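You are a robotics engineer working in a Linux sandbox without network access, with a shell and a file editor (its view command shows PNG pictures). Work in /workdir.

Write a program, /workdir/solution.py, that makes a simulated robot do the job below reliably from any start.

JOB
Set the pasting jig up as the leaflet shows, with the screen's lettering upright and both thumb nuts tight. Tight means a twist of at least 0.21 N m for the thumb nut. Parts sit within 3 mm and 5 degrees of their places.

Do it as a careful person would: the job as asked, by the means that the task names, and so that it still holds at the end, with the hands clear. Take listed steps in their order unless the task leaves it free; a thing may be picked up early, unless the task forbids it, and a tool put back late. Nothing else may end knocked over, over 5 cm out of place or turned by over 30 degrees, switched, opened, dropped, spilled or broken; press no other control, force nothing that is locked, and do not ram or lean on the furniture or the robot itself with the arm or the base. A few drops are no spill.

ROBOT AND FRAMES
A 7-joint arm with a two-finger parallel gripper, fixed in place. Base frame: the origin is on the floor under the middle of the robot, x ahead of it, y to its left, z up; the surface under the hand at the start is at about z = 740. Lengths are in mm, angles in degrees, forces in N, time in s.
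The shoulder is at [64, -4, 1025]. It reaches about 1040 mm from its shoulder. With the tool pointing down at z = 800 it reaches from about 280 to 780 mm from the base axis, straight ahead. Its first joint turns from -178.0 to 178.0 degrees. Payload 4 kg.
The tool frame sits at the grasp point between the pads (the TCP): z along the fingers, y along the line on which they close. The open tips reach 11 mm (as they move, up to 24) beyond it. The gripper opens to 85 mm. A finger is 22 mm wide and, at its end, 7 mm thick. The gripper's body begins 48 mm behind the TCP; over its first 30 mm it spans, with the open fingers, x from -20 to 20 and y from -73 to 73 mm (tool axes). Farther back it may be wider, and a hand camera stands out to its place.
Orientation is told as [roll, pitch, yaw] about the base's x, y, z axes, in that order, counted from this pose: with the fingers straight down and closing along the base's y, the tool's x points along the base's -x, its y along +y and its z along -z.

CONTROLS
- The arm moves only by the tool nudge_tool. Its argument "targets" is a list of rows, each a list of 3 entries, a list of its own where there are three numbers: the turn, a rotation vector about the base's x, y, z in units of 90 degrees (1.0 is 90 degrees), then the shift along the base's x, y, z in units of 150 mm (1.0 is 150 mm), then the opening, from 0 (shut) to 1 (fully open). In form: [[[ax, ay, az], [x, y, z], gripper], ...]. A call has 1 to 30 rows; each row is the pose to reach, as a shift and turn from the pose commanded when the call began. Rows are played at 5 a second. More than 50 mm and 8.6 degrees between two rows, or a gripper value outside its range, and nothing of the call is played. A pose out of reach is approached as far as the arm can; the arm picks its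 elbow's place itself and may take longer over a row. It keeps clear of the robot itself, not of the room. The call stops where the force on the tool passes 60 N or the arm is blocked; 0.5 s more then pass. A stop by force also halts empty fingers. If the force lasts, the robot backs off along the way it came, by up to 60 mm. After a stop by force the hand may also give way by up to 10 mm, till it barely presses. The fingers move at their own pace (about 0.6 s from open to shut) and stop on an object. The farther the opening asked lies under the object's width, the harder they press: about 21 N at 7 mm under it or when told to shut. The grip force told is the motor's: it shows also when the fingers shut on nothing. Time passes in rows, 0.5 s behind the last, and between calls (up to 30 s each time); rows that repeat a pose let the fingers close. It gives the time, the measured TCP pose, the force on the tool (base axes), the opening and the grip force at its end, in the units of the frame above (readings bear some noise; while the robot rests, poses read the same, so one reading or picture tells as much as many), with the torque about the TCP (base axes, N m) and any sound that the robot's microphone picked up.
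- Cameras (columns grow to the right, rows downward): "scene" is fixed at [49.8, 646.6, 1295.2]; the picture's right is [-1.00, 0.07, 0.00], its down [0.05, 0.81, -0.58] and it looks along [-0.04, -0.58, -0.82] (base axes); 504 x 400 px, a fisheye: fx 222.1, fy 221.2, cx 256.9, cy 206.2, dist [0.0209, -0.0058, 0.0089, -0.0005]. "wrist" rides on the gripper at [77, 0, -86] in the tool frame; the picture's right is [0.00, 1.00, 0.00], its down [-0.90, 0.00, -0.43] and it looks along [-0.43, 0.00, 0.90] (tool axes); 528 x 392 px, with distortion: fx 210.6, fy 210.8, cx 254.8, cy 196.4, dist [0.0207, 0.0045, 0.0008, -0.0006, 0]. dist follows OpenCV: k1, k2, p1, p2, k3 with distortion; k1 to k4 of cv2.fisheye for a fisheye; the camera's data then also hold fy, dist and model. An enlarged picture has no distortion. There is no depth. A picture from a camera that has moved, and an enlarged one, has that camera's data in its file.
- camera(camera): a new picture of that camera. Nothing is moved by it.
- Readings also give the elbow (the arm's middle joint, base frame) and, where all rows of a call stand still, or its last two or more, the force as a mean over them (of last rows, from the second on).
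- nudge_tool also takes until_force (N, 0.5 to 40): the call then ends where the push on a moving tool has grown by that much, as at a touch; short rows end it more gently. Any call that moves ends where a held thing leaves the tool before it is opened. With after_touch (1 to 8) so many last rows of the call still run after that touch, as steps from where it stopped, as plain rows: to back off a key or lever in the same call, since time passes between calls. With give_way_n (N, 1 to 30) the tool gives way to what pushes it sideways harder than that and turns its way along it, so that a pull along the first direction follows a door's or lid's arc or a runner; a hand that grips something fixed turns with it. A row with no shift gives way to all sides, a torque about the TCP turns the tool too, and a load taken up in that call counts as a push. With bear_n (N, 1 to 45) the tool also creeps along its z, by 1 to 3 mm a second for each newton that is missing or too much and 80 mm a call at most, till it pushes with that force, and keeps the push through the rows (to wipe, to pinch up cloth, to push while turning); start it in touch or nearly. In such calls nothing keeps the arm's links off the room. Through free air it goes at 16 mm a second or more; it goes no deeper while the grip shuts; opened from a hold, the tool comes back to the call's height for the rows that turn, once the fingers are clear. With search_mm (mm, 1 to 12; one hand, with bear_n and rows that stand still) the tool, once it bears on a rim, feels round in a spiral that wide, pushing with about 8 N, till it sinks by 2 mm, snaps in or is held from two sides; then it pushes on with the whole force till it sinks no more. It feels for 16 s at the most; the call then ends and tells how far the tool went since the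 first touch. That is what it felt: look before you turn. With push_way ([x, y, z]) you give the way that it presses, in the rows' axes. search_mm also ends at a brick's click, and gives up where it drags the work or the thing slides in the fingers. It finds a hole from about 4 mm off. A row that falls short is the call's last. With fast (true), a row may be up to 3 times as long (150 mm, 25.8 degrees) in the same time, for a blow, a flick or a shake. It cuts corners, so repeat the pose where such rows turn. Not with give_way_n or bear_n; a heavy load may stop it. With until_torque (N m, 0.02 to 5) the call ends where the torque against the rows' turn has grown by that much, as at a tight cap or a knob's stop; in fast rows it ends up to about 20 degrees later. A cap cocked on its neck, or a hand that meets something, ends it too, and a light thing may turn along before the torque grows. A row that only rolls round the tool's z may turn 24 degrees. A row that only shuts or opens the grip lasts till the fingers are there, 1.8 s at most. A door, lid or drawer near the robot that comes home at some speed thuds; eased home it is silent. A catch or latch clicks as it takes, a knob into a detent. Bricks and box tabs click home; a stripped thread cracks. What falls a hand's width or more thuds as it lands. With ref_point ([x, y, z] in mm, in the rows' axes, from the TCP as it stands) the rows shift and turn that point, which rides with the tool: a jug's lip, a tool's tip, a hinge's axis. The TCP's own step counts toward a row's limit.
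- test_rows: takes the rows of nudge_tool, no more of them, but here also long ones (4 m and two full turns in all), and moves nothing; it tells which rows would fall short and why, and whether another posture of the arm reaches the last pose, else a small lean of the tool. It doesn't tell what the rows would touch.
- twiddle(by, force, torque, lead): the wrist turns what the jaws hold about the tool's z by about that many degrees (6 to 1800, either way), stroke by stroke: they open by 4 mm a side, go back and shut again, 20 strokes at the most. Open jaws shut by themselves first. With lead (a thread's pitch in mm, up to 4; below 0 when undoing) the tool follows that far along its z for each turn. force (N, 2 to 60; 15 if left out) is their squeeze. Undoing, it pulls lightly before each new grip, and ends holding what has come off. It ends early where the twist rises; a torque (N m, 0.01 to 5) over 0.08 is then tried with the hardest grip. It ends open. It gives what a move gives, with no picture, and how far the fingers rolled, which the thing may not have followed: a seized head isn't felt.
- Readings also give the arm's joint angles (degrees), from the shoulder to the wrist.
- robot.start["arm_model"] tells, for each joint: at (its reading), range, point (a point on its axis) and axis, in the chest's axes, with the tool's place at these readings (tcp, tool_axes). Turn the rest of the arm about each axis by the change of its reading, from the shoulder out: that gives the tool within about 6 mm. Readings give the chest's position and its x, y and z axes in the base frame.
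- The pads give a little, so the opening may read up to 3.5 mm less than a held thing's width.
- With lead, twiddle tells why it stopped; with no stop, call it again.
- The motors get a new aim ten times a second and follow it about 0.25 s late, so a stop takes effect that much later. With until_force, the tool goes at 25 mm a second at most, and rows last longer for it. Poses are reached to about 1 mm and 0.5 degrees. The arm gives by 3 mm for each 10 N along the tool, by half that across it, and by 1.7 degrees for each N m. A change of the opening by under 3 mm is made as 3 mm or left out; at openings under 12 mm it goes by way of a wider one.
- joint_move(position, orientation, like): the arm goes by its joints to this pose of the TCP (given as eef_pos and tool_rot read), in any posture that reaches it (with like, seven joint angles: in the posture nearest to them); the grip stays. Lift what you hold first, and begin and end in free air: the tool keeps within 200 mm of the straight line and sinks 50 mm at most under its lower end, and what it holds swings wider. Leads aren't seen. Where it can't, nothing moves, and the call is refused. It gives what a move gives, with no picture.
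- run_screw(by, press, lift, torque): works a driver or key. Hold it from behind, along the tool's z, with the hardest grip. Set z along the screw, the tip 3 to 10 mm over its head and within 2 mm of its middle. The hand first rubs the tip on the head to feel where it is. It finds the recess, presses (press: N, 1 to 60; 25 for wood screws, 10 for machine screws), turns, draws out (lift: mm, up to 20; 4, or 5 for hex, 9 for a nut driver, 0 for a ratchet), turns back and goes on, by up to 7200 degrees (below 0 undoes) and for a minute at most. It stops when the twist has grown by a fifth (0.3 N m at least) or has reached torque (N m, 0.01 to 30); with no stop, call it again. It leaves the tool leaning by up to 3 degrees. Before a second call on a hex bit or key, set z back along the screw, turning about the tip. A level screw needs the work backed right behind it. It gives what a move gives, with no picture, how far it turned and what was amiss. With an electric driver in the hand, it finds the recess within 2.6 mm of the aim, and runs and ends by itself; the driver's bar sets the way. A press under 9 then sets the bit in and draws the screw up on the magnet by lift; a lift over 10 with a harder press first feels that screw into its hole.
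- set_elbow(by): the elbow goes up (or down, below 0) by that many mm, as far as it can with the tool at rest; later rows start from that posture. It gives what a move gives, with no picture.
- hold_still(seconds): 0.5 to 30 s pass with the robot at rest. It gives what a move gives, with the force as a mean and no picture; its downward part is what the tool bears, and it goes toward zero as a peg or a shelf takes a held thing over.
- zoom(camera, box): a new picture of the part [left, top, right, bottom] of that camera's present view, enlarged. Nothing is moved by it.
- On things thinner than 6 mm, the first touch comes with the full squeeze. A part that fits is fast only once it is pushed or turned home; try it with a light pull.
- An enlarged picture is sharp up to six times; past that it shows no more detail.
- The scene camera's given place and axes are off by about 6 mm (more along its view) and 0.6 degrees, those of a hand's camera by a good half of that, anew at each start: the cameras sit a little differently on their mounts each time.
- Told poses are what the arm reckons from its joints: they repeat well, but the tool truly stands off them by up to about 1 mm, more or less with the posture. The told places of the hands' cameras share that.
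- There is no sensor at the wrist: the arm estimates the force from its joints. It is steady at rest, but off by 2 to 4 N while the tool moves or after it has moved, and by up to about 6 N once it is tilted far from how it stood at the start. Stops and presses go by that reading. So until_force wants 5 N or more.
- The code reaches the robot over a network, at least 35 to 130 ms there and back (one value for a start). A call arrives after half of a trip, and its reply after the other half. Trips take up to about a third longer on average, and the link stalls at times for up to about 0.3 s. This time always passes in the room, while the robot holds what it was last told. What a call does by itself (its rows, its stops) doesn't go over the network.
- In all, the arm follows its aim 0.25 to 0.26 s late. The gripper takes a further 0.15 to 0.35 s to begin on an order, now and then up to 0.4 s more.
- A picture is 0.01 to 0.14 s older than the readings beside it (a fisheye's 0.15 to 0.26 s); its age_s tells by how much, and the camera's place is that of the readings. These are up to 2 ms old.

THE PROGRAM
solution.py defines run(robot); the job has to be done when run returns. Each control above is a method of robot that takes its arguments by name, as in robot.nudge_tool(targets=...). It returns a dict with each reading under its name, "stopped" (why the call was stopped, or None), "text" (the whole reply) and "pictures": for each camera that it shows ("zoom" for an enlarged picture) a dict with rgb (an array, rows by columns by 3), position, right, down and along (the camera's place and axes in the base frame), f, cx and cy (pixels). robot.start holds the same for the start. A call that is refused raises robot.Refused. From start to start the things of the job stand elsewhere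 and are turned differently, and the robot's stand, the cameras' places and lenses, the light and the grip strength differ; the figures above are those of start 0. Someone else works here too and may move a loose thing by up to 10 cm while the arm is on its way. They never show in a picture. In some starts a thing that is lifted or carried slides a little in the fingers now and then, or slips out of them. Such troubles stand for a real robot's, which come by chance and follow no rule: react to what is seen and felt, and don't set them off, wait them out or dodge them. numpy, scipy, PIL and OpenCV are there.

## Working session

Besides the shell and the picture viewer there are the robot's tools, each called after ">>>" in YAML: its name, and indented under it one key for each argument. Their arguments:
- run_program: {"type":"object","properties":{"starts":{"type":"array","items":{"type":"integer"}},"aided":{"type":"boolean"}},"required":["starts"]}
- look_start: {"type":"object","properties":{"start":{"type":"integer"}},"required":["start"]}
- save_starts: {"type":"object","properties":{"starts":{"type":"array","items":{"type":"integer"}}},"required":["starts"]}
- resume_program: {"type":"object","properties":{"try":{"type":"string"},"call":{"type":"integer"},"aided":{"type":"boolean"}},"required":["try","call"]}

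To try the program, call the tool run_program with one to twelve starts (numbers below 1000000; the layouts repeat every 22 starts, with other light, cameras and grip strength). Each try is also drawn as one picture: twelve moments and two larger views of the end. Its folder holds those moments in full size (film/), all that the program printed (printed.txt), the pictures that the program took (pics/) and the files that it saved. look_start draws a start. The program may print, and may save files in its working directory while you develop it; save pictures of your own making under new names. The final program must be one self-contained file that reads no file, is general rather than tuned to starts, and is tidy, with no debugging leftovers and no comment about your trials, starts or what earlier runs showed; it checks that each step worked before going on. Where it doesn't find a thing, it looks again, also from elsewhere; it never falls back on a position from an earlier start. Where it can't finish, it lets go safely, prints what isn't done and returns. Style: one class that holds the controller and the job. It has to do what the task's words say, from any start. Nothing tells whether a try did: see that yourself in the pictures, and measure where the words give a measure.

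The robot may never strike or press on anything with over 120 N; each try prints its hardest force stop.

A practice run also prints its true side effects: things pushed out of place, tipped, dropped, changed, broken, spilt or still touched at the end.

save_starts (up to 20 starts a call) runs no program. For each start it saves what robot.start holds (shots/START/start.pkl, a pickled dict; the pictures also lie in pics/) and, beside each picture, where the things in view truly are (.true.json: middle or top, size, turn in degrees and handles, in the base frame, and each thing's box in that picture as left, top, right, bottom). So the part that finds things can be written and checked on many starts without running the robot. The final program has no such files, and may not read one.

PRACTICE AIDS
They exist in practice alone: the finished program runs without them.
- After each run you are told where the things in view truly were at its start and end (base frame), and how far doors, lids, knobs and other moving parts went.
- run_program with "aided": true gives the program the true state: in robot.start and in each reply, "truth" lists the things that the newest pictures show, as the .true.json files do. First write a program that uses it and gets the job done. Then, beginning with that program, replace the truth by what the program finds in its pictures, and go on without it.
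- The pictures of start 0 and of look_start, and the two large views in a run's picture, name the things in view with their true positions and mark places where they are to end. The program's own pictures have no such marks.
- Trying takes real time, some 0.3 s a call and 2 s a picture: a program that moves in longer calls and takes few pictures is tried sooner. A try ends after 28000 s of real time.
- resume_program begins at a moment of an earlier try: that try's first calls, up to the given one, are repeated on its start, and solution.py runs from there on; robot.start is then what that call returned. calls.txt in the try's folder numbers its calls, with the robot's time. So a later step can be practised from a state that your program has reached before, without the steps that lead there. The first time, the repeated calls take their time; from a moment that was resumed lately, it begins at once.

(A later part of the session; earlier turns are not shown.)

>>> run_program:
  starts: [202,204,208,215,212,213,199,200,205,207,209,211]
  aided: true

```text
start 202: the program ran to its end; ended at 972 s after 449 calls; force stops 0; side effects: none; picture: runs/025_start202/film.png
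truly, at the start (base frame, mm): pasting jig middle [455.0, 505.0, 777.0], turned 0.0 degrees; small chalkboard middle [341.0, 332.0, 750.0], turned -1.0 degrees; framed screen middle [679.0, 320.0, 754.0], turned 13.0 degrees; toe clamp middle [148.0, 452.0, 761.0], turned -137.0 degrees; stop peg middle [254.0, 443.0, 765.0], turned -156.0 degrees; toe clamp middle [207.0, 336.0, 761.0], turned 148.0 degrees; stop peg middle [112.0, 545.0, 765.0], turned -128.0 degrees; orange squeegee middle [679.0, 478.0, 773.0], turned -1.0 degrees; thumb nut middle [524.0, 390.0, 748.0], turned -166.0 degrees; thumb nut middle [745.0, 614.0, 748.0], turned 164.0 degrees
truly, at the end (base frame, mm): pasting jig middle [443.0, 500.0, 777.0], turned -2.0 degrees; small chalkboard middle [443.0, 512.0, 770.0], turned -1.0 degrees; framed screen middle [444.0, 513.0, 778.0], turned -1.0 degrees; toe clamp middle [530.0, 509.0, 781.0], turned 179.0 degrees; stop peg middle [486.0, 445.0, 771.0], turned -164.0 degrees; toe clamp middle [356.0, 514.0, 781.0], turned 0.0 degrees; stop peg middle [397.0, 447.0, 771.0], turned -133.0 degrees; orange squeegee middle [441.0, 425.0, 774.0], turned -2.0 degrees; thumb nut middle [545.0, 509.0, 810.0], turned 147.0 degrees; thumb nut middle [342.0, 515.0, 810.0], turned 149.0 degrees; leaflet middle [461.0, 758.0, 873.0], turned -7.0 degrees; squeegee holder middle [679.0, 479.0, 749.0], turned -1.0 degrees
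the squeegee has to be taken anew
real 1312 cpu 59 GOOD (2.0, 3, 'squeegee') (2.0, 3, 'squeegee')

start 204: the program ran to its end; ended at 1317 s after 632 calls; force stops 0; side effects: none; picture: runs/025_start204/film.png
truly, at the start (base frame, mm): pasting jig middle [405.0, 605.0, 777.0], turned 0.0 degrees; small chalkboard middle [290.0, 431.0, 750.0], turned -2.0 degrees; framed screen middle [590.0, 429.0, 754.0], turned 92.0 degrees; toe clamp middle [71.0, 567.0, 761.0], turned -91.0 degrees; stop peg middle [151.0, 593.0, 765.0], turned -46.0 degrees; toe clamp middle [221.0, 561.0, 761.0], turned -44.0 degrees; stop peg middle [234.0, 631.0, 765.0], turned -134.0 degrees; orange squeegee middle [649.0, 685.0, 773.0], turned 0.0 degrees; thumb nut middle [689.0, 564.0, 748.0], turned 16.0 degrees; thumb nut middle [443.0, 419.0, 748.0], turned -162.0 degrees
truly, at the end (base frame, mm): pasting jig middle [397.0, 565.0, 777.0], turned -17.0 degrees; small chalkboard middle [401.0, 577.0, 770.0], turned -17.0 degrees; framed screen middle [401.0, 578.0, 778.0], turned -17.0 degrees; toe clamp middle [484.0, 551.0, 781.0], turned 163.0 degrees; stop peg middle [424.0, 500.0, 771.0], turned -67.0 degrees; toe clamp middle [317.0, 602.0, 781.0], turned -17.0 degrees; stop peg middle [338.0, 526.0, 771.0], turned -155.0 degrees; orange squeegee middle [308.0, 421.0, 744.0], turned -120.0 degrees; thumb nut middle [303.0, 606.0, 810.0], turned 24.0 degrees; thumb nut middle [498.0, 547.0, 810.0], turned 171.0 degrees; leaflet middle [388.0, 849.0, 873.0], turned 6.0 degrees; squeegee holder middle [651.0, 682.0, 749.0], turned -1.0 degrees
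the squeegee does not go in; the squeegee does not go in; the squeegee is not where it was; the hand cannot take the squeegee where it lies; the hand cannot take the squeegee where it lies; the hand cannot take the squeegee where it lies; the hand cannot take the squeegee where it lies; the hand cannot take the squeegee where it lies; the hand cannot take the squeegee where it lies; the hand cannot take the squeegee where it lies; the hand cannot take the squeegee where it lies; not done: the squeegee
real 1753 cpu 185 BAD (104.7, 87, 'squeegee') (104.7, 87, 'squeegee')

start 208: the program ran to its end; ended at 871 s after 380 calls; force stops 0; side effects: none; picture: runs/025_start208/film.png
truly, at the start (base frame, mm): pasting jig middle [355.0, 555.0, 777.0], turned 0.0 degrees; small chalkboard middle [220.0, 368.0, 750.0], turned 8.0 degrees; framed screen middle [448.0, 373.0, 754.0], turned -157.0 degrees; toe clamp middle [13.0, 704.0, 761.0], turned 1.0 degrees; stop peg middle [194.0, 603.0, 765.0], turned 142.0 degrees; toe clamp middle [86.0, 570.0, 761.0], turned 76.0 degrees; orange squeegee middle [555.0, 517.0, 773.0], turned 0.0 degrees; thumb nut middle [589.0, 426.0, 748.0], turned -42.0 degrees; squeegee holder middle [555.0, 517.0, 749.0], turned 0.0 degrees
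truly, at the end (base frame, mm): pasting jig middle [355.0, 555.0, 777.0], turned 0.0 degrees; small chalkboard middle [355.0, 568.0, 770.0], turned 0.0 degrees; framed screen middle [355.0, 568.0, 778.0], turned 0.0 degrees; toe clamp middle [268.0, 568.0, 781.0], turned 0.0 degrees; stop peg middle [400.0, 501.0, 771.0], turned 154.0 degrees; toe clamp middle [442.0, 567.0, 781.0], turned 180.0 degrees; stop peg middle [310.0, 502.0, 771.0], turned 144.0 degrees; orange squeegee middle [355.0, 482.0, 774.0], turned 0.0 degrees; thumb nut middle [253.0, 567.0, 810.0], turned -103.0 degrees; thumb nut middle [456.0, 567.0, 810.0], turned -72.0 degrees; squeegee holder middle [555.0, 516.0, 749.0], turned 0.0 degrees; leaflet middle [415.0, 820.0, 873.0], turned -10.0 degrees

real 1213 cpu 55 GOOD (1.3, 0, 'left stop peg') (1.0, 0, 'chalkboard')

start 215: the program ran to its end; ended at 947 s after 484 calls; force stops 0; side effects: none; picture: runs/025_start215/film.png
truly, at the start (base frame, mm): pasting jig middle [405.0, 555.0, 777.0], turned 0.0 degrees; small chalkboard middle [270.0, 368.0, 750.0], turned 0.0 degrees; framed screen middle [488.0, 374.0, 754.0], turned 29.0 degrees; toe clamp middle [57.0, 423.0, 761.0], turned -129.0 degrees; stop peg middle [322.0, 667.0, 765.0], turned -102.0 degrees; toe clamp middle [99.0, 567.0, 761.0], turned -56.0 degrees; stop peg middle [204.0, 600.0, 765.0], turned 64.0 degrees; orange squeegee middle [622.0, 554.0, 773.0], turned 8.0 degrees; thumb nut middle [672.0, 360.0, 748.0], turned 160.0 degrees; leaflet middle [309.0, 814.0, 873.0], turned -5.0 degrees
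truly, at the end (base frame, mm): pasting jig middle [401.0, 543.0, 777.0], turned -5.0 degrees; small chalkboard middle [403.0, 554.0, 770.0], turned -5.0 degrees; framed screen middle [403.0, 554.0, 778.0], turned -5.0 degrees; toe clamp middle [315.0, 562.0, 781.0], turned -5.0 degrees; stop peg middle [351.0, 492.0, 771.0], turned -91.0 degrees; toe clamp middle [489.0, 546.0, 781.0], turned 176.0 degrees; stop peg middle [441.0, 484.0, 771.0], turned 55.0 degrees; orange squeegee middle [395.0, 469.0, 774.0], turned 175.0 degrees; thumb nut middle [503.0, 545.0, 810.0], turned 146.0 degrees; thumb nut middle [301.0, 564.0, 810.0], turned 146.0 degrees; squeegee holder middle [622.0, 553.0, 749.0], turned 8.0 degrees; leaflet middle [309.0, 814.0, 873.0], turned -5.0 degrees

real 1345 cpu 59 GOOD (1.4, 1, 'right toe clamp') (1.2, 2, 'squeegee')

start 212: the program ran to its end; ended at 940 s after 462 calls; force stops 0; side effects: none; picture: runs/025_start212/film.png
truly, at the start (base frame, mm): pasting jig middle [405.0, 505.0, 777.0], turned 0.0 degrees; small chalkboard middle [234.0, 324.0, 750.0], turned 8.0 degrees; framed screen middle [544.0, 344.0, 754.0], turned 7.0 degrees; toe clamp middle [167.0, 556.0, 761.0], turned -87.0 degrees; stop peg middle [233.0, 502.0, 765.0], turned -51.0 degrees; toe clamp middle [212.0, 456.0, 761.0], turned -166.0 degrees; stop peg middle [60.0, 570.0, 765.0], turned 167.0 degrees; orange squeegee middle [618.0, 578.0, 773.0], turned -2.0 degrees; thumb nut middle [625.0, 445.0, 748.0], turned -129.0 degrees; thumb nut middle [363.0, 373.0, 748.0], turned -174.0 degrees
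truly, at the end (base frame, mm): pasting jig middle [406.0, 505.0, 777.0], turned 0.0 degrees; small chalkboard middle [406.0, 518.0, 770.0], turned 0.0 degrees; framed screen middle [406.0, 518.0, 778.0], turned 0.0 degrees; toe clamp middle [493.0, 517.0, 781.0], turned -180.0 degrees; stop peg middle [451.0, 451.0, 771.0], turned -57.0 degrees; toe clamp middle [319.0, 518.0, 781.0], turned 0.0 degrees; stop peg middle [360.0, 451.0, 771.0], turned 168.0 degrees; orange squeegee middle [406.0, 433.0, 774.0], turned 180.0 degrees; thumb nut middle [304.0, 517.0, 810.0], turned -177.0 degrees; thumb nut middle [507.0, 517.0, 810.0], turned 144.0 degrees; squeegee holder middle [618.0, 578.0, 749.0], turned -2.0 degrees; leaflet middle [468.0, 786.0, 873.0], turned 11.0 degrees
the squeegee does not sit in its place
real 1329 cpu 69 GOOD (1.1, 2, 'squeegee') (1.1, 2, 'squeegee')

start 213: the program ran to its end; ended at 910 s after 436 calls; force stops 0; side effects: none; picture: runs/025_start213/film.png
truly, at the start (base frame, mm): pasting jig middle [355.0, 555.0, 777.0], turned 0.0 degrees; small chalkboard middle [229.0, 370.0, 750.0], turned -2.0 degrees; framed screen middle [454.0, 371.0, 754.0], turned 5.0 degrees; toe clamp middle [1.0, 608.0, 761.0], turned 58.0 degrees; stop peg middle [120.0, 458.0, 765.0], turned -91.0 degrees; toe clamp middle [68.0, 509.0, 761.0], turned 76.0 degrees; stop peg middle [173.0, 640.0, 765.0], turned -164.0 degrees; orange squeegee middle [583.0, 695.0, 773.0], turned 38.0 degrees; thumb nut middle [575.0, 360.0, 748.0], turned -134.0 degrees; thumb nut middle [572.0, 432.0, 748.0], turned 8.0 degrees
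truly, at the end (base frame, mm): pasting jig middle [355.0, 555.0, 777.0], turned 0.0 degrees; small chalkboard middle [356.0, 567.0, 770.0], turned 0.0 degrees; framed screen middle [356.0, 567.0, 778.0], turned 0.0 degrees; toe clamp middle [268.0, 567.0, 781.0], turned 0.0 degrees; stop peg middle [310.0, 501.0, 771.0], turned -90.0 degrees; toe clamp middle [443.0, 568.0, 781.0], turned 179.0 degrees; stop peg middle [400.0, 501.0, 771.0], turned -165.0 degrees; orange squeegee middle [355.0, 483.0, 774.0], turned 0.0 degrees; thumb nut middle [457.0, 567.0, 810.0], turned -176.0 degrees; thumb nut middle [254.0, 567.0, 810.0], turned -37.0 degrees; leaflet middle [300.0, 836.0, 873.0], turned -3.0 degrees; squeegee holder middle [583.0, 695.0, 749.0], turned 38.0 degrees
the squeegee does not sit in its place
real 1256 cpu 68 GOOD (1.3, 1, 'right toe clamp') (1.3, 1, 'right toe clamp')

start 199: the program ran to its end; ended at 913 s after 409 calls; force stops 0; side effects: none; picture: runs/025_start199/film.png
truly, at the start (base frame, mm): pasting jig middle [643.0, 141.0, 777.0], turned -45.0 degrees; small chalkboard middle [418.0, 128.0, 750.0], turned -43.0 degrees; framed screen middle [601.0, -75.0, 754.0], turned -3.0 degrees; toe clamp middle [588.0, 373.0, 761.0], turned -108.0 degrees; stop peg middle [307.0, 262.0, 765.0], turned -78.0 degrees; toe clamp middle [518.0, 302.0, 761.0], turned -107.0 degrees; stop peg middle [476.0, 256.0, 765.0], turned -140.0 degrees; orange squeegee middle [826.0, -31.0, 773.0], turned -36.0 degrees; thumb nut middle [752.0, -120.0, 748.0], turned 33.0 degrees; thumb nut middle [822.0, 73.0, 748.0], turned -105.0 degrees
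truly, at the end (base frame, mm): pasting jig middle [643.0, 142.0, 777.0], turned -45.0 degrees; small chalkboard middle [652.0, 151.0, 770.0], turned -45.0 degrees; framed screen middle [652.0, 151.0, 778.0], turned -45.0 degrees; toe clamp middle [714.0, 89.0, 781.0], turned 135.0 degrees; stop peg middle [637.0, 72.0, 771.0], turned -124.0 degrees; toe clamp middle [590.0, 213.0, 781.0], turned -45.0 degrees; stop peg middle [573.0, 136.0, 771.0], turned -179.0 degrees; orange squeegee middle [591.0, 90.0, 774.0], turned -45.0 degrees; thumb nut middle [723.0, 78.0, 810.0], turned 69.0 degrees; thumb nut middle [580.0, 222.0, 810.0], turned 175.0 degrees; leaflet middle [867.0, 331.0, 873.0], turned -50.0 degrees; squeegee holder middle [826.0, -31.0, 749.0], turned -36.0 degrees
the squeegee does not sit in its place
real 1282 cpu 63 GOOD (0.9, 0, 'right toe clamp') (0.7, 0, 'chalkboard')

start 200: the program ran to its end; ended at 932 s after 409 calls; force stops 0; side effects: none; picture: runs/025_start200/film.png
truly, at the start (base frame, mm): pasting jig middle [655.0, 195.0, 777.0], turned -90.0 degrees; small chalkboard middle [483.0, 359.0, 750.0], turned 88.0 degrees; framed screen middle [507.0, -61.0, 754.0], turned -179.0 degrees; toe clamp middle [480.0, 116.0, 761.0], turned -122.0 degrees; stop peg middle [590.0, 425.0, 765.0], turned 29.0 degrees; toe clamp middle [671.0, 466.0, 761.0], turned 73.0 degrees; stop peg middle [495.0, 210.0, 765.0], turned 118.0 degrees; orange squeegee middle [684.0, -18.0, 773.0], turned -86.0 degrees; thumb nut middle [749.0, -52.0, 748.0], turned -8.0 degrees; thumb nut middle [610.0, 21.0, 748.0], turned -101.0 degrees; squeegee holder middle [684.0, -18.0, 749.0], turned -86.0 degrees
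truly, at the end (base frame, mm): pasting jig middle [654.0, 194.0, 777.0], turned -90.0 degrees; small chalkboard middle [665.0, 194.0, 770.0], turned 90.0 degrees; framed screen middle [665.0, 195.0, 778.0], turned -90.0 degrees; toe clamp middle [667.0, 107.0, 781.0], turned 90.0 degrees; stop peg middle [600.0, 239.0, 771.0], turned 33.0 degrees; toe clamp middle [665.0, 281.0, 781.0], turned -89.0 degrees; stop peg middle [600.0, 149.0, 771.0], turned 34.0 degrees; orange squeegee middle [581.0, 194.0, 774.0], turned 90.0 degrees; thumb nut middle [666.0, 296.0, 810.0], turned 88.0 degrees; thumb nut middle [666.0, 93.0, 810.0], turned -119.0 degrees; squeegee holder middle [684.0, -18.0, 749.0], turned -86.0 degrees; leaflet middle [882.0, 303.0, 873.0], turned -96.0 degrees
the squeegee does not sit in its place
real 1235 cpu 62 GOOD (1.4, 0, 'screen') (1.0, 1, 'left toe clamp')

start 205: the program ran to its end; ended at 857 s after 402 calls; force stops 0; side effects: none; picture: runs/025_start205/film.png
truly, at the start (base frame, mm): pasting jig middle [355.0, 555.0, 777.0], turned 0.0 degrees; small chalkboard middle [211.0, 391.0, 750.0], turned -1.0 degrees; framed screen middle [567.0, 359.0, 754.0], turned -164.0 degrees; toe clamp middle [427.0, 399.0, 761.0], turned 3.0 degrees; stop peg middle [57.0, 585.0, 765.0], turned -168.0 degrees; toe clamp middle [24.0, 508.0, 761.0], turned 80.0 degrees; stop peg middle [171.0, 596.0, 765.0], turned -162.0 degrees; orange squeegee middle [600.0, 629.0, 773.0], turned 32.0 degrees; thumb nut middle [343.0, 334.0, 748.0], turned -147.0 degrees; thumb nut middle [597.0, 525.0, 748.0], turned -73.0 degrees
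truly, at the end (base frame, mm): pasting jig middle [355.0, 555.0, 777.0], turned 0.0 degrees; small chalkboard middle [355.0, 566.0, 770.0], turned 0.0 degrees; framed screen middle [355.0, 566.0, 778.0], turned 0.0 degrees; toe clamp middle [268.0, 567.0, 781.0], turned 0.0 degrees; stop peg middle [310.0, 501.0, 771.0], turned -169.0 degrees; toe clamp middle [442.0, 566.0, 781.0], turned -180.0 degrees; stop peg middle [400.0, 500.0, 771.0], turned -145.0 degrees; orange squeegee middle [355.0, 482.0, 774.0], turned -1.0 degrees; thumb nut middle [456.0, 567.0, 810.0], turned -175.0 degrees; thumb nut middle [253.0, 567.0, 810.0], turned -102.0 degrees; leaflet middle [278.0, 774.0, 873.0], turned -2.0 degrees

real 1236 cpu 55 GOOD (1.0, 0, 'screen') (0.1, 1, 'squeegee')

start 207: the program ran to its end; ended at 1017 s after 490 calls; force stops 0; side effects: none; picture: runs/025_start207/film.png
truly, at the start (base frame, mm): pasting jig middle [367.0, 523.0, 777.0], turned -178.0 degrees; small chalkboard middle [352.0, 308.0, 750.0], turned -15.0 degrees; framed screen middle [578.0, 344.0, 754.0], turned -96.0 degrees; toe clamp middle [174.0, 375.0, 761.0], turned -55.0 degrees; stop peg middle [57.0, 554.0, 765.0], turned -87.0 degrees; toe clamp middle [146.0, 471.0, 761.0], turned 109.0 degrees; stop peg middle [162.0, 567.0, 765.0], turned 91.0 degrees; orange squeegee middle [653.0, 579.0, 773.0], turned -19.0 degrees; thumb nut middle [688.0, 280.0, 748.0], turned 151.0 degrees; thumb nut middle [586.0, 492.0, 748.0], turned -76.0 degrees
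truly, at the end (base frame, mm): pasting jig middle [367.0, 523.0, 777.0], turned -178.0 degrees; small chalkboard middle [368.0, 511.0, 770.0], turned 3.0 degrees; framed screen middle [368.0, 511.0, 778.0], turned -177.0 degrees; toe clamp middle [456.0, 515.0, 781.0], turned -177.0 degrees; stop peg middle [410.0, 579.0, 771.0], turned -139.0 degrees; toe clamp middle [281.0, 508.0, 781.0], turned 3.0 degrees; stop peg middle [320.0, 575.0, 771.0], turned 41.0 degrees; orange squeegee middle [364.0, 597.0, 774.0], turned 2.0 degrees; thumb nut middle [266.0, 507.0, 810.0], turned 119.0 degrees; thumb nut middle [469.0, 515.0, 810.0], turned -142.0 degrees; leaflet middle [387.0, 768.0, 873.0], turned -10.0 degrees; squeegee holder middle [653.0, 580.0, 749.0], turned -19.0 degrees
the squeegee does not go in; the squeegee is not where it was
real 1377 cpu 77 GOOD (1.8, 1, 'left toe clamp') (1.0, 4, 'squeegee')

start 209: the program ran to its end; ended at 845 s after 385 calls; force stops 0; side effects: none; picture: runs/025_start209/film.png
truly, at the start (base frame, mm): pasting jig middle [405.0, 505.0, 777.0], turned 0.0 degrees; small chalkboard middle [280.0, 324.0, 750.0], turned 3.0 degrees; framed screen middle [579.0, 327.0, 754.0], turned -7.0 degrees; toe clamp middle [114.0, 335.0, 761.0], turned -112.0 degrees; stop peg middle [240.0, 506.0, 765.0], turned 129.0 degrees; toe clamp middle [335.0, 629.0, 761.0], turned -160.0 degrees; stop peg middle [180.0, 716.0, 765.0], turned -11.0 degrees; orange squeegee middle [620.0, 520.0, 773.0], turned 11.0 degrees; thumb nut middle [599.0, 445.0, 748.0], turned 153.0 degrees; thumb nut middle [457.0, 287.0, 748.0], turned -21.0 degrees; squeegee holder middle [620.0, 520.0, 749.0], turned 11.0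 degrees
truly, at the end (base frame, mm): pasting jig middle [405.0, 505.0, 777.0], turned 0.0 degrees; small chalkboard middle [404.0, 517.0, 770.0], turned 0.0 degrees; framed screen middle [405.0, 517.0, 778.0], turned 0.0 degrees; toe clamp middle [492.0, 518.0, 781.0], turned -180.0 degrees; stop peg middle [450.0, 451.0, 771.0], turned 125.0 degrees; toe clamp middle [317.0, 517.0, 781.0], turned 0.0 degrees; stop peg middle [359.0, 450.0, 771.0], turned -11.0 degrees; orange squeegee middle [405.0, 432.0, 774.0], turned 0.0 degrees; thumb nut middle [303.0, 516.0, 810.0], turned 112.0 degrees; thumb nut middle [506.0, 517.0, 810.0], turned -73.0 degrees; squeegee holder middle [620.0, 520.0, 749.0], turned 11.0 degrees; leaflet middle [489.0, 784.0, 873.0], turned 0.0 degrees

real 1155 cpu 50 GOOD (1.1, 0, 'left thumb nut') (1.0, 0, 'chalkboard')

start 211: the program ran to its end; ended at 89 s after 53 calls; force stops 0; side effects: none; picture: runs/025_start211/film.png
truly, at the start (base frame, mm): pasting jig middle [322.0, 555.0, 777.0], turned -179.0 degrees; small chalkboard middle [220.0, 355.0, 750.0], turned 176.0 degrees; framed screen middle [477.0, 375.0, 754.0], turned 22.0 degrees; toe clamp middle [111.0, 501.0, 761.0], turned -122.0 degrees; stop peg middle [18.0, 654.0, 765.0], turned 119.0 degrees; toe clamp middle [92.0, 751.0, 761.0], turned 47.0 degrees; stop peg middle [31.0, 470.0, 765.0], turned 30.0 degrees; orange squeegee middle [523.0, 622.0, 773.0], turned 1.0 degrees; thumb nut middle [613.0, 479.0, 748.0], turned 93.0 degrees; thumb nut middle [506.0, 557.0, 748.0], turned 170.0 degrees
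truly, at the end (base frame, mm): pasting jig middle [322.0, 555.0, 777.0], turned -179.0 degrees; small chalkboard middle [220.0, 355.0, 750.0], turned 176.0 degrees; framed screen middle [477.0, 375.0, 754.0], turned 22.0 degrees; toe clamp middle [111.0, 501.0, 761.0], turned -122.0 degrees; stop peg middle [18.0, 654.0, 765.0], turned 119.0 degrees; toe clamp middle [92.0, 751.0, 761.0], turned 47.0 degrees; stop peg middle [31.0, 470.0, 765.0], turned 30.0 degrees; orange squeegee middle [523.0, 622.0, 773.0], turned 1.0 degrees; thumb nut middle [613.0, 479.0, 748.0], turned 93.0 degrees; thumb nut middle [506.0, 557.0, 748.0], turned 170.0 degrees; leaflet middle [439.0, 780.0, 873.0], turned 2.0 degrees; squeegee holder middle [523.0, 622.0, 749.0], turned 1.0 degrees
the pictures of the jig do not agree; the pictures of the jig do not agree; the pictures of the jig do not agree; not done: the chalkboard; not done: the right stop peg; not done: the left stop peg; not done: the screen; not done: the right toe clamp; not done: the left toe clamp; not done: the right thumb nut; not done: the left thumb nut; not done: the squeegee
real 106 cpu 6 BAD (351.0, 0, 'left stop peg') (229.7, 159, 'screen')
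```

```bash
cd /workdir && cut -c1-200 runs/025_start211/trace.txt | head -20; for s in 204 207 202; do echo "== $s"; awk '/PLAN squeegee/{f=1} f' runs/025_start$s/trace.txt | grep -v "  jig " | cut -c1-190 | head -60; done
```

```text
[  2    3] found jig 0.26/0.44/0.50 0.95/0.71/0.96
[  4    8] found leaflet 0.32/0.52/0.85 0.93/0.86/0.81
[ 17   28]    failed calibrate 0.85/0.74/1.00 0.42/0.72/0.97
>>> the pictures of the jig do not agree
[ 19   33] found jig 0.51/0.73/1.00 0.93/0.90/1.00
[ 21   36] found leaflet 0.28/0.53/0.88 0.90/0.88/0.82
[ 34   56]    failed calibrate 0.85/0.85/1.00 0.92/0.82/0.97
>>> the pictures of the jig do not agree
[ 36   61] found jig 0.55/0.75/1.00 0.93/0.90/1.00
[ 38   64] found leaflet 0.29/0.57/0.88 0.92/0.83/0.83
[ 51   85]    failed calibrate 0.86/0.84/1.00 0.92/0.81/0.97
>>> the pictures of the jig do not agree
>>> not done: the chalkboard
>>> not done: the right stop peg
>>> not done: the left stop peg
>>> not done: the screen
>>> not done: the right toe clamp
>>> not done: the left toe clamp
>>> not done: the right thumb nut
>>> not done: the left thumb nut
== 204
[402  866] PLAN squeegee direct cost 158 w 70 tilt 60 roll 55/29 tilt2 60
[405  872]   part squeegee True [ 0.37  0.81 -0.46  0.03 -0.04 -0.16] 0.88/0.96/0.71 0.88/0.96/0.71
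[409  880]  grasped 69.9 27.2
[412  886]   held [ 3.17  1.11 -1.77  1.15  1.42  0.95] 0.80/0.90/0.90 0.88/0.89/0.89
[417  892]   held [ 0.45  0.22 -0.29  0.01 -0.06  0.04] 0.85/0.93/0.89 0.86/0.91/0.89
[421  893]   held [ 0.21 -0.42 -0.31  0.01 -0.04  0.1 ] 0.84/0.91/0.89 0.86/0.95/0.89
[424  897]    ~ stopped in row 13: TOUCH F [-0.2, 0.6, -0.6] w 69.9
[424  897]   lower False from [ 0.08 -0.06 17.98  0.2  -0.02  0.07] to [0.07 0.2  4.95 0.02 0.08 0.26]
[425  899]    ~ stopped in row 5: TOUCH F [-0.7, 2.1, -0.6] w 69.9
[429  905]   held [-0.24  0.43  0.16  0.17  0.26  0.1 ] 0.91/0.88/0.89 0.92/0.90/0.89
[433  909]   held [ 0.15 -0.04 -0.14 -0.01 -0.26 -0.08] 0.89/0.93/0.89 0.89/0.93/0.89
[436  913]    ~ stopped in row 13: TOUCH F [0.0, 1.2, 0.1] w 69.9
[436  913]   lower False from [-0.41  0.54 17.66  0.11  0.13  0.38] to [-0.16 -0.2   5.16  0.11  0.13 -0.12]
[437  915]    ~ stopped in row 6: TOUCH F [-0.6, 1.6, 0.2] w 69.9
[440  918]   held [ 0.27 -0.12  0.   -0.12  0.34  0.06] 0.87/0.90/0.89 0.88/0.90/0.89
[444  922]   held [ 0.03  0.15 -0.5   0.06 -0.29  0.03] 0.90/0.85/0.89 0.91/0.85/0.88
[447  926]    ~ stopped in row 13: TOUCH F [-0.3, 1.7, -1.9] w 69.9
[447  926]   lower False from [-0.6   0.04 17.56 -0.23  0.13 -0.25] to [-0.47  0.29  5.48  0.11  0.25  0.39]
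[448  928]    ~ stopped in row 6: TOUCH F [-1.2, 1.9, -0.3] w 69.9
[451  931]   held [ 0.34 -0.37  0.44  0.1   0.28  0.06] 0.83/0.92/0.89 0.87/0.92/0.89
[455  936]   held [-0.51  0.29 -0.34  0.09 -0.55 -0.08] 0.84/0.89/0.89 0.87/0.91/0.89
[458  940]    ~ stopped in row 14: TOUCH F [-0.6, 1.3, -0.5] w 69.9
[458  940]   lower False from [ 0.43  0.02 17.34 -0.43 -0.03  0.08] to [0.03 0.04 5.15 0.27 0.64 0.25]
[459  942]    ~ stopped in row 6: TOUCH F [-0.1, 1.6, -1.3] w 69.9
[460  943]    failed insert 
>>> the squeegee does not go in
[462  948]   held [-0.48  0.13  0.45 -0.42  0.22 -0.16] 0.85/0.94/0.89 0.88/0.94/0.88
[470  965]  put down
[477  974] near [651. 686. 777.] [('holder', [650.0, 685.0, 749.0], 0), ('squeegee', [650.0, 685.0, 773.0], 0)] missing []
[477  974] search [('holder', [650.0, 685.0, 749.0], 0), ('squeegee', [650.0, 685.0, 773.0], 0)] missing []
[478  974] PLAN squeegee direct cost 165 w 70 tilt 75 roll 56/32 tilt2 75
[482  983]   part squeegee True [ 0.27 -1.18 -0.82  0.12  0.02  0.36] 0.97/0.86/0.72 0.96/0.86/0.72
[485  988]  grasped 69.9 27.1
[488  996]   held [ 3.54  1.02  2.2  -0.13  4.54  0.99] 0.51/0.66/0.92 0.91/0.82/0.89
[493 1002]   held [ 0.22  0.14 -0.05  0.2   0.17  0.24] 0.85/0.75/0.88 0.87/0.75/0.88
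[499 1005]   held [-0.04 -0.39 -0.26  0.12 -0.05  0.01] 0.87/0.77/0.89 0.87/0.77/0.89
[502 1009]    ~ stopped in row 14: TOUCH F [0.3, 1.8, 0.2] w 69.9
[502 1009]   lower False from [-0.19 -0.64 17.7  -0.05 -0.39  0.31] to [0.19 0.35 2.51 0.4  0.23 0.18]
[506 1014]   held [-0.01  0.4   0.24 -0.12 -0.02 -0.05] 0.87/0.78/0.88 0.89/0.78/0.88
[510 1019]   held [ 0.3  -0.    0.01  0.1   0.22  0.09] 0.88/0.68/0.88 0.89/0.68/0.88
[513 1023]    ~ stopped in row 15: TOUCH F [-0.2, 1.5, -0.7] w 69.9
[513 1023]   lower False from [ 0.18  0.27 18.62  0.38 -0.24 -0.03] to [ 0.44  0.66  3.    0.32 -0.06  0.54]
[517 1028]   held [-0.14 -0.21 -0.03  0.04 -0.12 -0.07] 0.89/0.76/0.88 0.89/0.76/0.88
[521 1032]   held [ 0.16 -0.05 -0.11  0.1   0.14  0.07] 0.87/0.70/0.88 0.88/0.70/0.88
[524 1036]    ~ stopped in row 14: TOUCH F [-1.0, 0.4, -0.4] w 69.9
[524 1036]   lower False from [ 0.17 -0.02 18.03  0.31  0.03  0.07] to [0.   0.1  2.73 0.33 0.09 0.16]
[528 1041]   held [-0.08  0.18  0.3  -0.24  0.03 -0.02] 0.88/0.82/0.88 0.88/0.82/0.88
[532 1045]   held [ 0.11  0.01 -0.27  0.23 -0.01  0.12] 0.83/0.64/0.88 0.83/0.64/0.88
[535 1050]    ~ stopped in row 14: TOUCH F [-0.6, 1.6, 0.6] w 69.9
[535 1050]   lower False from [-0.57  0.24 17.59  0.17  0.1   0.  ] to [-0.71  0.55  2.89  0.17  0.13  0.1 ]
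[537 1053]    failed insert 
>>> the squeegee does not go in
[540 1058]   held [-0.    0.01  0.48 -0.09  0.64 -0.04] 0.90/0.90/0.88 0.90/0.90/0.88
[547 1071]  put down
[555 1083] near [651. 684. 775.] [('holder', [651.0, 682.0, 749.0], 0), ('squeegee', [651.0, 682.0, 773.0], 0)] missing []
[555 1083] search [('holder', [651.0, 682.0, 749.0], 0), ('squeegee', [651.0, 682.0, 773.0], 0)] missing []
[556 1083] PLAN squeegee STAGED cost 142 w 70 tilt 55 roll -127/61 tilt2 55
[560 1094]   part squeegee True [-0.18  0.27  0.34 -0.05 -0.01  0.94] 0.97/0.75/0.72 0.98/0.75/0.72
[564 1100]  grasped 69.9 26.8
[569 1114]   held [-0.73  0.96  0.22  0.04 -0.86  0.5 ] 0.79/0.73/0.92 0.83/0.73/0.93
== 207
[335  810] PLAN squeegee direct cost 104 w 70 tilt 30 roll 33/37 tilt2 30
[338  814]   part squeegee True [ 0.39 -0.33 -0.06 -0.12  0.04 -0.15] 1.00/0.87/1.00 1.00/0.87/1.00
[344  823]  grasped 69.9 43.9
[347  828]   held [ 1.21 -0.09 -3.16  0.98 -1.16  0.91] 0.84/0.80/0.98 0.93/0.81/0.93
[352  834]   held [ 0.36 -0.05 -0.34  0.24  0.13  0.15] 0.91/0.88/0.92 0.93/0.88/0.91
[355  839]    ~ stopped in row 14: TOUCH F [-1.4, 2.3, -0.9] w 69.9
[355  839]   lower False from [-0.63  0.41 17.89  0.22  0.12  0.29] to [ 0.1   0.33  4.   -0.19  0.18 -0.06]
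[359  844]   held [-0.23  0.2   0.06  0.04 -0.17  0.12] 0.91/0.83/0.91 0.92/0.83/0.91
[363  848]   held [ 0.14 -0.44  0.03 -0.06  0.23 -0.09] 0.95/0.85/0.93 0.95/0.85/0.93
[366  853]    ~ stopped in row 14: TOUCH F [-0.7, 3.0, -2.2] w 69.9
[366  853]   lower False from [-0.2  -0.21 17.29  0.24 -0.1  -0.25] to [ 0.1   0.29  3.89  0.24 -0.1  -0.25]
[370  858]   held [ 0.06  0.24 -0.08 -0.12 -0.04  0.06] 0.93/0.80/0.93 0.93/0.80/0.93
[374  863]   held [-0.    0.07 -0.39  0.18 -0.16 -0.04] 0.96/0.85/0.91 0.96/0.85/0.91
[380  866]   held [-14.07   0.69   1.14   0.34  -9.97   0.  ] 0.91/0.86/0.93 0.96/0.85/0.84
[386  870]   held [13.84 -0.74 -0.6  -0.36  9.74  0.05] 0.75/0.95/0.84 0.95/0.80/0.91
[391  874]   held [ 0.66 -0.33 -0.27  0.03  0.35 -0.03] 0.92/0.86/0.93 0.92/0.86/0.93
[394  878]    ~ stopped in row 14: TOUCH F [-0.3, 2.9, -1.1] w 69.9
[394  878]   lower False from [-0.95  0.32 17.24  0.12  0.12  0.04] to [0.22 0.5  4.34 0.2  0.38 0.09]
[398  883]   held [-0.09  0.29 -0.16 -0.07 -0.    0.04] 0.91/0.79/0.92 0.92/0.77/0.91
[402  888]   held [-0.5  -0.25  0.09  0.   -0.02  0.04] 0.93/0.83/0.93 0.93/0.83/0.93
[405  892]    ~ stopped in row 14: TOUCH F [-1.1, 2.6, -0.6] w 69.9
[405  892]   lower False from [-0.42 -0.6  17.11 -0.09  0.02 -0.5 ] to [ 0.54  0.38  3.99  0.1   0.2  -0.09]
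[407  896]    failed insert 
>>> the squeegee does not go in
[409  900]   held [-1.97 -0.29  2.52 -0.82  0.1  -0.88] 0.84/0.82/0.93 0.89/0.82/0.98
[412  907]    ~ stopped in row 16: TOUCH F [0.7, 3.0, 0.2] w 69.9
[416  913]  put down
[417  913]    test 11 cost 121 row 6, 7, 8, 9 (row 6: joint 7 at its end (1 is at the shoulder); short by 1.0 mm and 18.0 degrees; another posture of the arm rea
[418  913]    test 11 cost 124 row 6, 7, 8, 9 (row 6: joint 7 at its end (1 is at the shoulder); short by 0.0 mm and 13.0 degrees; another posture of the arm rea
[419  913] PLAN squeegee direct cost 133 w 70 tilt 45 roll 36/42 tilt2 45
[423  918]   part squeegee False [0. 0. 0. 0. 0. 0.] 0.35/0.63/0.71 0.60/0.28/0.69
[423  918]    failed grasp 0.35/0.63/0.71 0.60/0.28/0.69
>>> the squeegee is not where it was
[430  927] near [653. 581. 772.] [] missing ['squeegee']
[442  955] search [('holder', [650.0, 576.0, 748.0], 0), ('squeegee', [650.0, 576.0, 772.0], 0)] missing []
[443  955] PLAN squeegee direct cost 119 w 70 tilt 30 roll -148/-143 tilt2 30
[447  966]   part squeegee True [ 1.07  1.16  0.59  0.05 -0.08  0.04] 0.78/0.42/0.73 0.80/0.42/0.73
[451  973]  grasped 69.9 43.6
[454  979]   held [ -6.38   0.21   1.85  -0.59 -10.11  -0.31] 0.70/0.39/0.97 0.97/0.56/0.97
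[459  986]   held [ 0.45  0.02  0.15  0.    0.43 -0.01] 0.98/0.31/0.97 0.98/0.31/0.97
[462  990]   lower True from [ 0.06 -0.04 18.65 -0.63  0.   -0.07] to [ 0.03  0.92  0.35  0.27  0.13 -0.13]
[462  990]  inserted squeegee [0.03 0.92 0.35]
[473 1003]  SEATED squeegee [ 0.1  -0.97  0.03] 2.8 1.00/0.65
[476 1005]  SEATED left thumb nut [-0.11  0.35 -0.49] 0.6 0.98/0.78
[479 1008]  SEATED right thumb nut [ 0.34  0.46 -1.51] 1.6 0.98/0.79
[482 1010]  SEATED right stop peg [0.1  0.23 0.79] 0.9 1.00/0.62
[485 1012]  SEATED left stop peg [-0.39  0.1   0.85] 0.9 1.00/0.78
[488 1014]  SEATED squeegee [0.15 1.1  0.19] 2.8 0.96/0.67
== 202
[361  838] PLAN squeegee direct cost 45 w 9 tilt 25 roll 134/-41 tilt2 25
[364  845]   part squeegee True [ 0.25  0.04  0.47 -0.2  -0.2  -0.13] 0.97/0.68/0.86 0.97/0.68/0.86
[367  850]  grasped 9.2 30.8
[371  860]   held [-2.85 -0.66  2.7   0.54 -0.56 -0.01] 0.86/0.49/0.89 0.96/0.53/0.88
[376  865]   held [ 0.24 -0.51 -0.28  0.15  0.15  0.3 ] 0.93/0.42/0.85 0.97/0.42/0.84
[379  868]    ~ stopped in row 8: TOUCH F [-0.8, 1.5, -0.8] w 8.8
[379  868]   lower False from [ 0.3   0.04 17.05 -0.07 -0.42 -0.1 ] to [ 0.18  0.85 11.99  0.3  -0.13 -0.17]
[380  882]    ~ the tool went since the first touch: [-0.1, -2.2, -8.3] | stopped in row 3: it sank and bears again, or is held from two sides; the commanded pose is now the measured one F [
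[384  887]   held [20.18  1.05 -8.59 -1.12 25.95 -0.73] 0.75/0.49/0.85 0.90/0.41/1.00
[386  887]    failed insert 0.92/0.31/0.28
>>> the squeegee has to be taken anew
[389  896]   held [1.87 1.99 3.04 0.11 3.07 0.02] 0.52/0.80/0.84 0.79/0.53/1.00
[392  904]    ~ stopped in row 14: TOUCH F [-2.0, -0.5, 0.2] w 8.8
[396  909]  put down
[403  920] near [672. 483. 769.] [('holder', [677.0, 481.0, 748.0], 0), ('squeegee', [677.0, 481.0, 771.0], 0)] missing []
[403  920] search [('holder', [677.0, 481.0, 748.0], 0), ('squeegee', [677.0, 481.0, 771.0], 0)] missing []
[404  920] PLAN squeegee direct cost 53 w 9 tilt 20 roll -44/-59 tilt2 20
[407  925]   part squeegee True [-2.25 -0.67  2.03  0.01  0.05 -0.45] 0.75/0.98/1.00 0.88/0.98/1.00
[410  930]  grasped 8.8 30.6
[413  935]   held [ -7.48   0.01 -10.32  -0.43 -15.82  -0.11] 0.50/0.77/0.88 0.89/0.69/0.79
[418  942]   held [ 0.28  0.23 -0.46 -0.17 -0.17  0.06] 0.91/0.64/0.79 0.91/0.64/0.79
[421  945]    ~ stopped in row 8: TOUCH F [-0.5, -1.4, 0.6] w 8.8
[421  945]   lower False from [ 0.03 -0.36 16.92 -0.11  0.25  0.06] to [-0.19 -0.09 10.85 -0.12  0.05 -0.14]
[422  947]  inserted squeegee [-0.76  0.    0.32]
[432  959]  SEATED squeegee [-0.1  -1.64 -0.15] 2.8 0.75/0.53
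[435  961]  SEATED right thumb nut [ 0.19 -0.29  0.27] 0.3 0.99/0.90
[438  964]  SEATED left thumb nut [-0.2  -0.32 -1.1 ] 1.2 0.99/0.83
[441  966]  SEATED right stop peg [0.42 0.3  0.28] 0.6 1.00/0.54
[444  968]  SEATED left stop peg [ 0.04 -0.2   0.37] 0.5 1.00/0.47
[447  970]  SEATED squeegee [-0.19 -2.14 -0.15] 2.9 0.90/0.65
```

```bash
cd /workdir && python3 dev/replay.py 025_start211 list | cut -c1-600; grep -h "   test\|out of reach" runs/025_*/trace.txt | cut -c1-200 | head -20
```

```text
[(2, 'find_jig'), (4, 'find_leaflet'), (6, 'calibrate'), (8, 'calibrate'), (10, 'calibrate'), (12, 'calibrate'), (15, 'calibrate'), (17, 'calibrate'), (19, 'find_jig'), (21, 'find_leaflet'), (23, 'calibrate'), (25, 'calibrate'), (27, 'calibrate'), (29, 'calibrate'), (32, 'calibrate'), (34, 'calibrate'), (36, 'find_jig'), (38, 'find_leaflet'), (40, 'calibrate'), (42, 'calibrate'), (44, 'calibrate'), (46, 'calibrate'), (49, 'calibrate'), (51, 'calibrate'), (53, 'withdraw')]
[139  225]    test 9 cost 6 row 8, 9 (row 8: joint 7 at its end (1 is at the shoulder); short by 7.0 mm and 47.0 degrees; another posture of the arm reaches t
[315  601]    ~ out of reach, approached as far as the arm can: row 1 (row 1: joint 4 at its end (1 is at the shoulder); short by 4.0 mm and 1.0 degrees) F [-1.2, 1.5, -0.8] w 43.5
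[316  602]    ~ out of reach, approached as far as the arm can: row 3 (row 3: joint 4 at its end (1 is at the shoulder); short by 5.0 mm and 0.0 degrees) F [-0.7, 1.4, 0.6] w 43.5
[317  603]    ~ out of reach, approached as far as the arm can: row 2 (row 2: joint 4 at its end (1 is at the shoulder); short by 5.0 mm and 0.0 degrees) F [-1.5, 0.5, -1.2] w 43.5
[318  604]    ~ out of reach, approached as far as the arm can: row 2 (row 2: joint 4 at its end (1 is at the shoulder); short by 6.0 mm and 1.0 degrees) F [-1.0, 1.7, -0.5] w 43.5
[167  246]    test 10 cost 1 row 9, 10 (row 9: joint 7 at its end (1 is at the shoulder); short by 47.0 mm and 72.0 degrees; another posture of the arm reaches
[168  246]    test 10 cost 4 row 9, 10 (row 9: joint 7 at its end (1 is at the shoulder); short by 47.0 mm and 72.0 degrees; another posture of the arm reaches
[169  246]    test 10 cost 7 row 9, 10 (row 9: joint 7 at its end (1 is at the shoulder); short by 47.0 mm and 73.0 degrees; another posture of the arm reaches
[170  246]    test 9 cost 8 row 8, 9 (row 8: joint 7 at its end (1 is at the shoulder); short by 46.0 mm and 71.0 degrees; another posture of the arm reaches 
[171  246]    test 10 cost 12 row 9, 10 (row 9: joint 7 at its end (1 is at the shoulder); short by 49.0 mm and 74.0 degrees; another posture of the arm reaches
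[172  246]    test 10 cost 17 row 9, 10 (row 9: joint 7 at its end (1 is at the shoulder); short by 48.0 mm and 74.0 degrees; another posture of the arm reaches
[173  246]    test 10 cost 18 row 9, 10 (row 9: joint 7 at its end (1 is at the shoulder); short by 46.0 mm and 70.0 degrees; another posture of the arm reaches
[174  246]    test 10 cost 23 row 9, 10 (row 9: joint 7 at its end (1 is at the shoulder); short by 49.0 mm and 75.0 degrees; another posture of the arm reaches
[175  246]    test 10 cost 27 row 9, 10 (row 9: joint 7 at its end (1 is at the shoulder); short by 45.0 mm and 70.0 degrees; another posture of the arm reaches
[176  246]    test 10 cost 30 row 9, 10 (row 9: joint 7 at its end (1 is at the shoulder); short by 49.0 mm and 76.0 degrees; another posture of the arm reaches
[417  913]    test 11 cost 121 row 6, 7, 8, 9 (row 6: joint 7 at its end (1 is at the shoulder); short by 1.0 mm and 18.0 degrees; another posture of the arm rea
[418  913]    test 11 cost 124 row 6, 7, 8, 9 (row 6: joint 7 at its end (1 is at the shoulder); short by 0.0 mm and 13.0 degrees; another posture of the arm rea
[145  216]    test 11 cost 18 row 10, 11 (row 10: joint 7 at its end (1 is at the shoulder); short by 31.0 mm and 105.0 degrees; another posture of the arm reac
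[170  244]    test 9 cost 17 row 8, 9 (row 8: joint 7 at its end (1 is at the shoulder); short by 2.0 mm and 25.0 degrees; another posture of the arm reaches t
[171  244]    test 9 cost 19 row 8, 9 (row 8: joint 7 at its end (1 is at the shoulder); short by 2.0 mm and 24.0 degrees; another posture of the arm reaches t
```

```bash
cd /workdir && python3 dev/replay.py 025_start211 40 42 44 46 49 51
```

```text
(no output)
```

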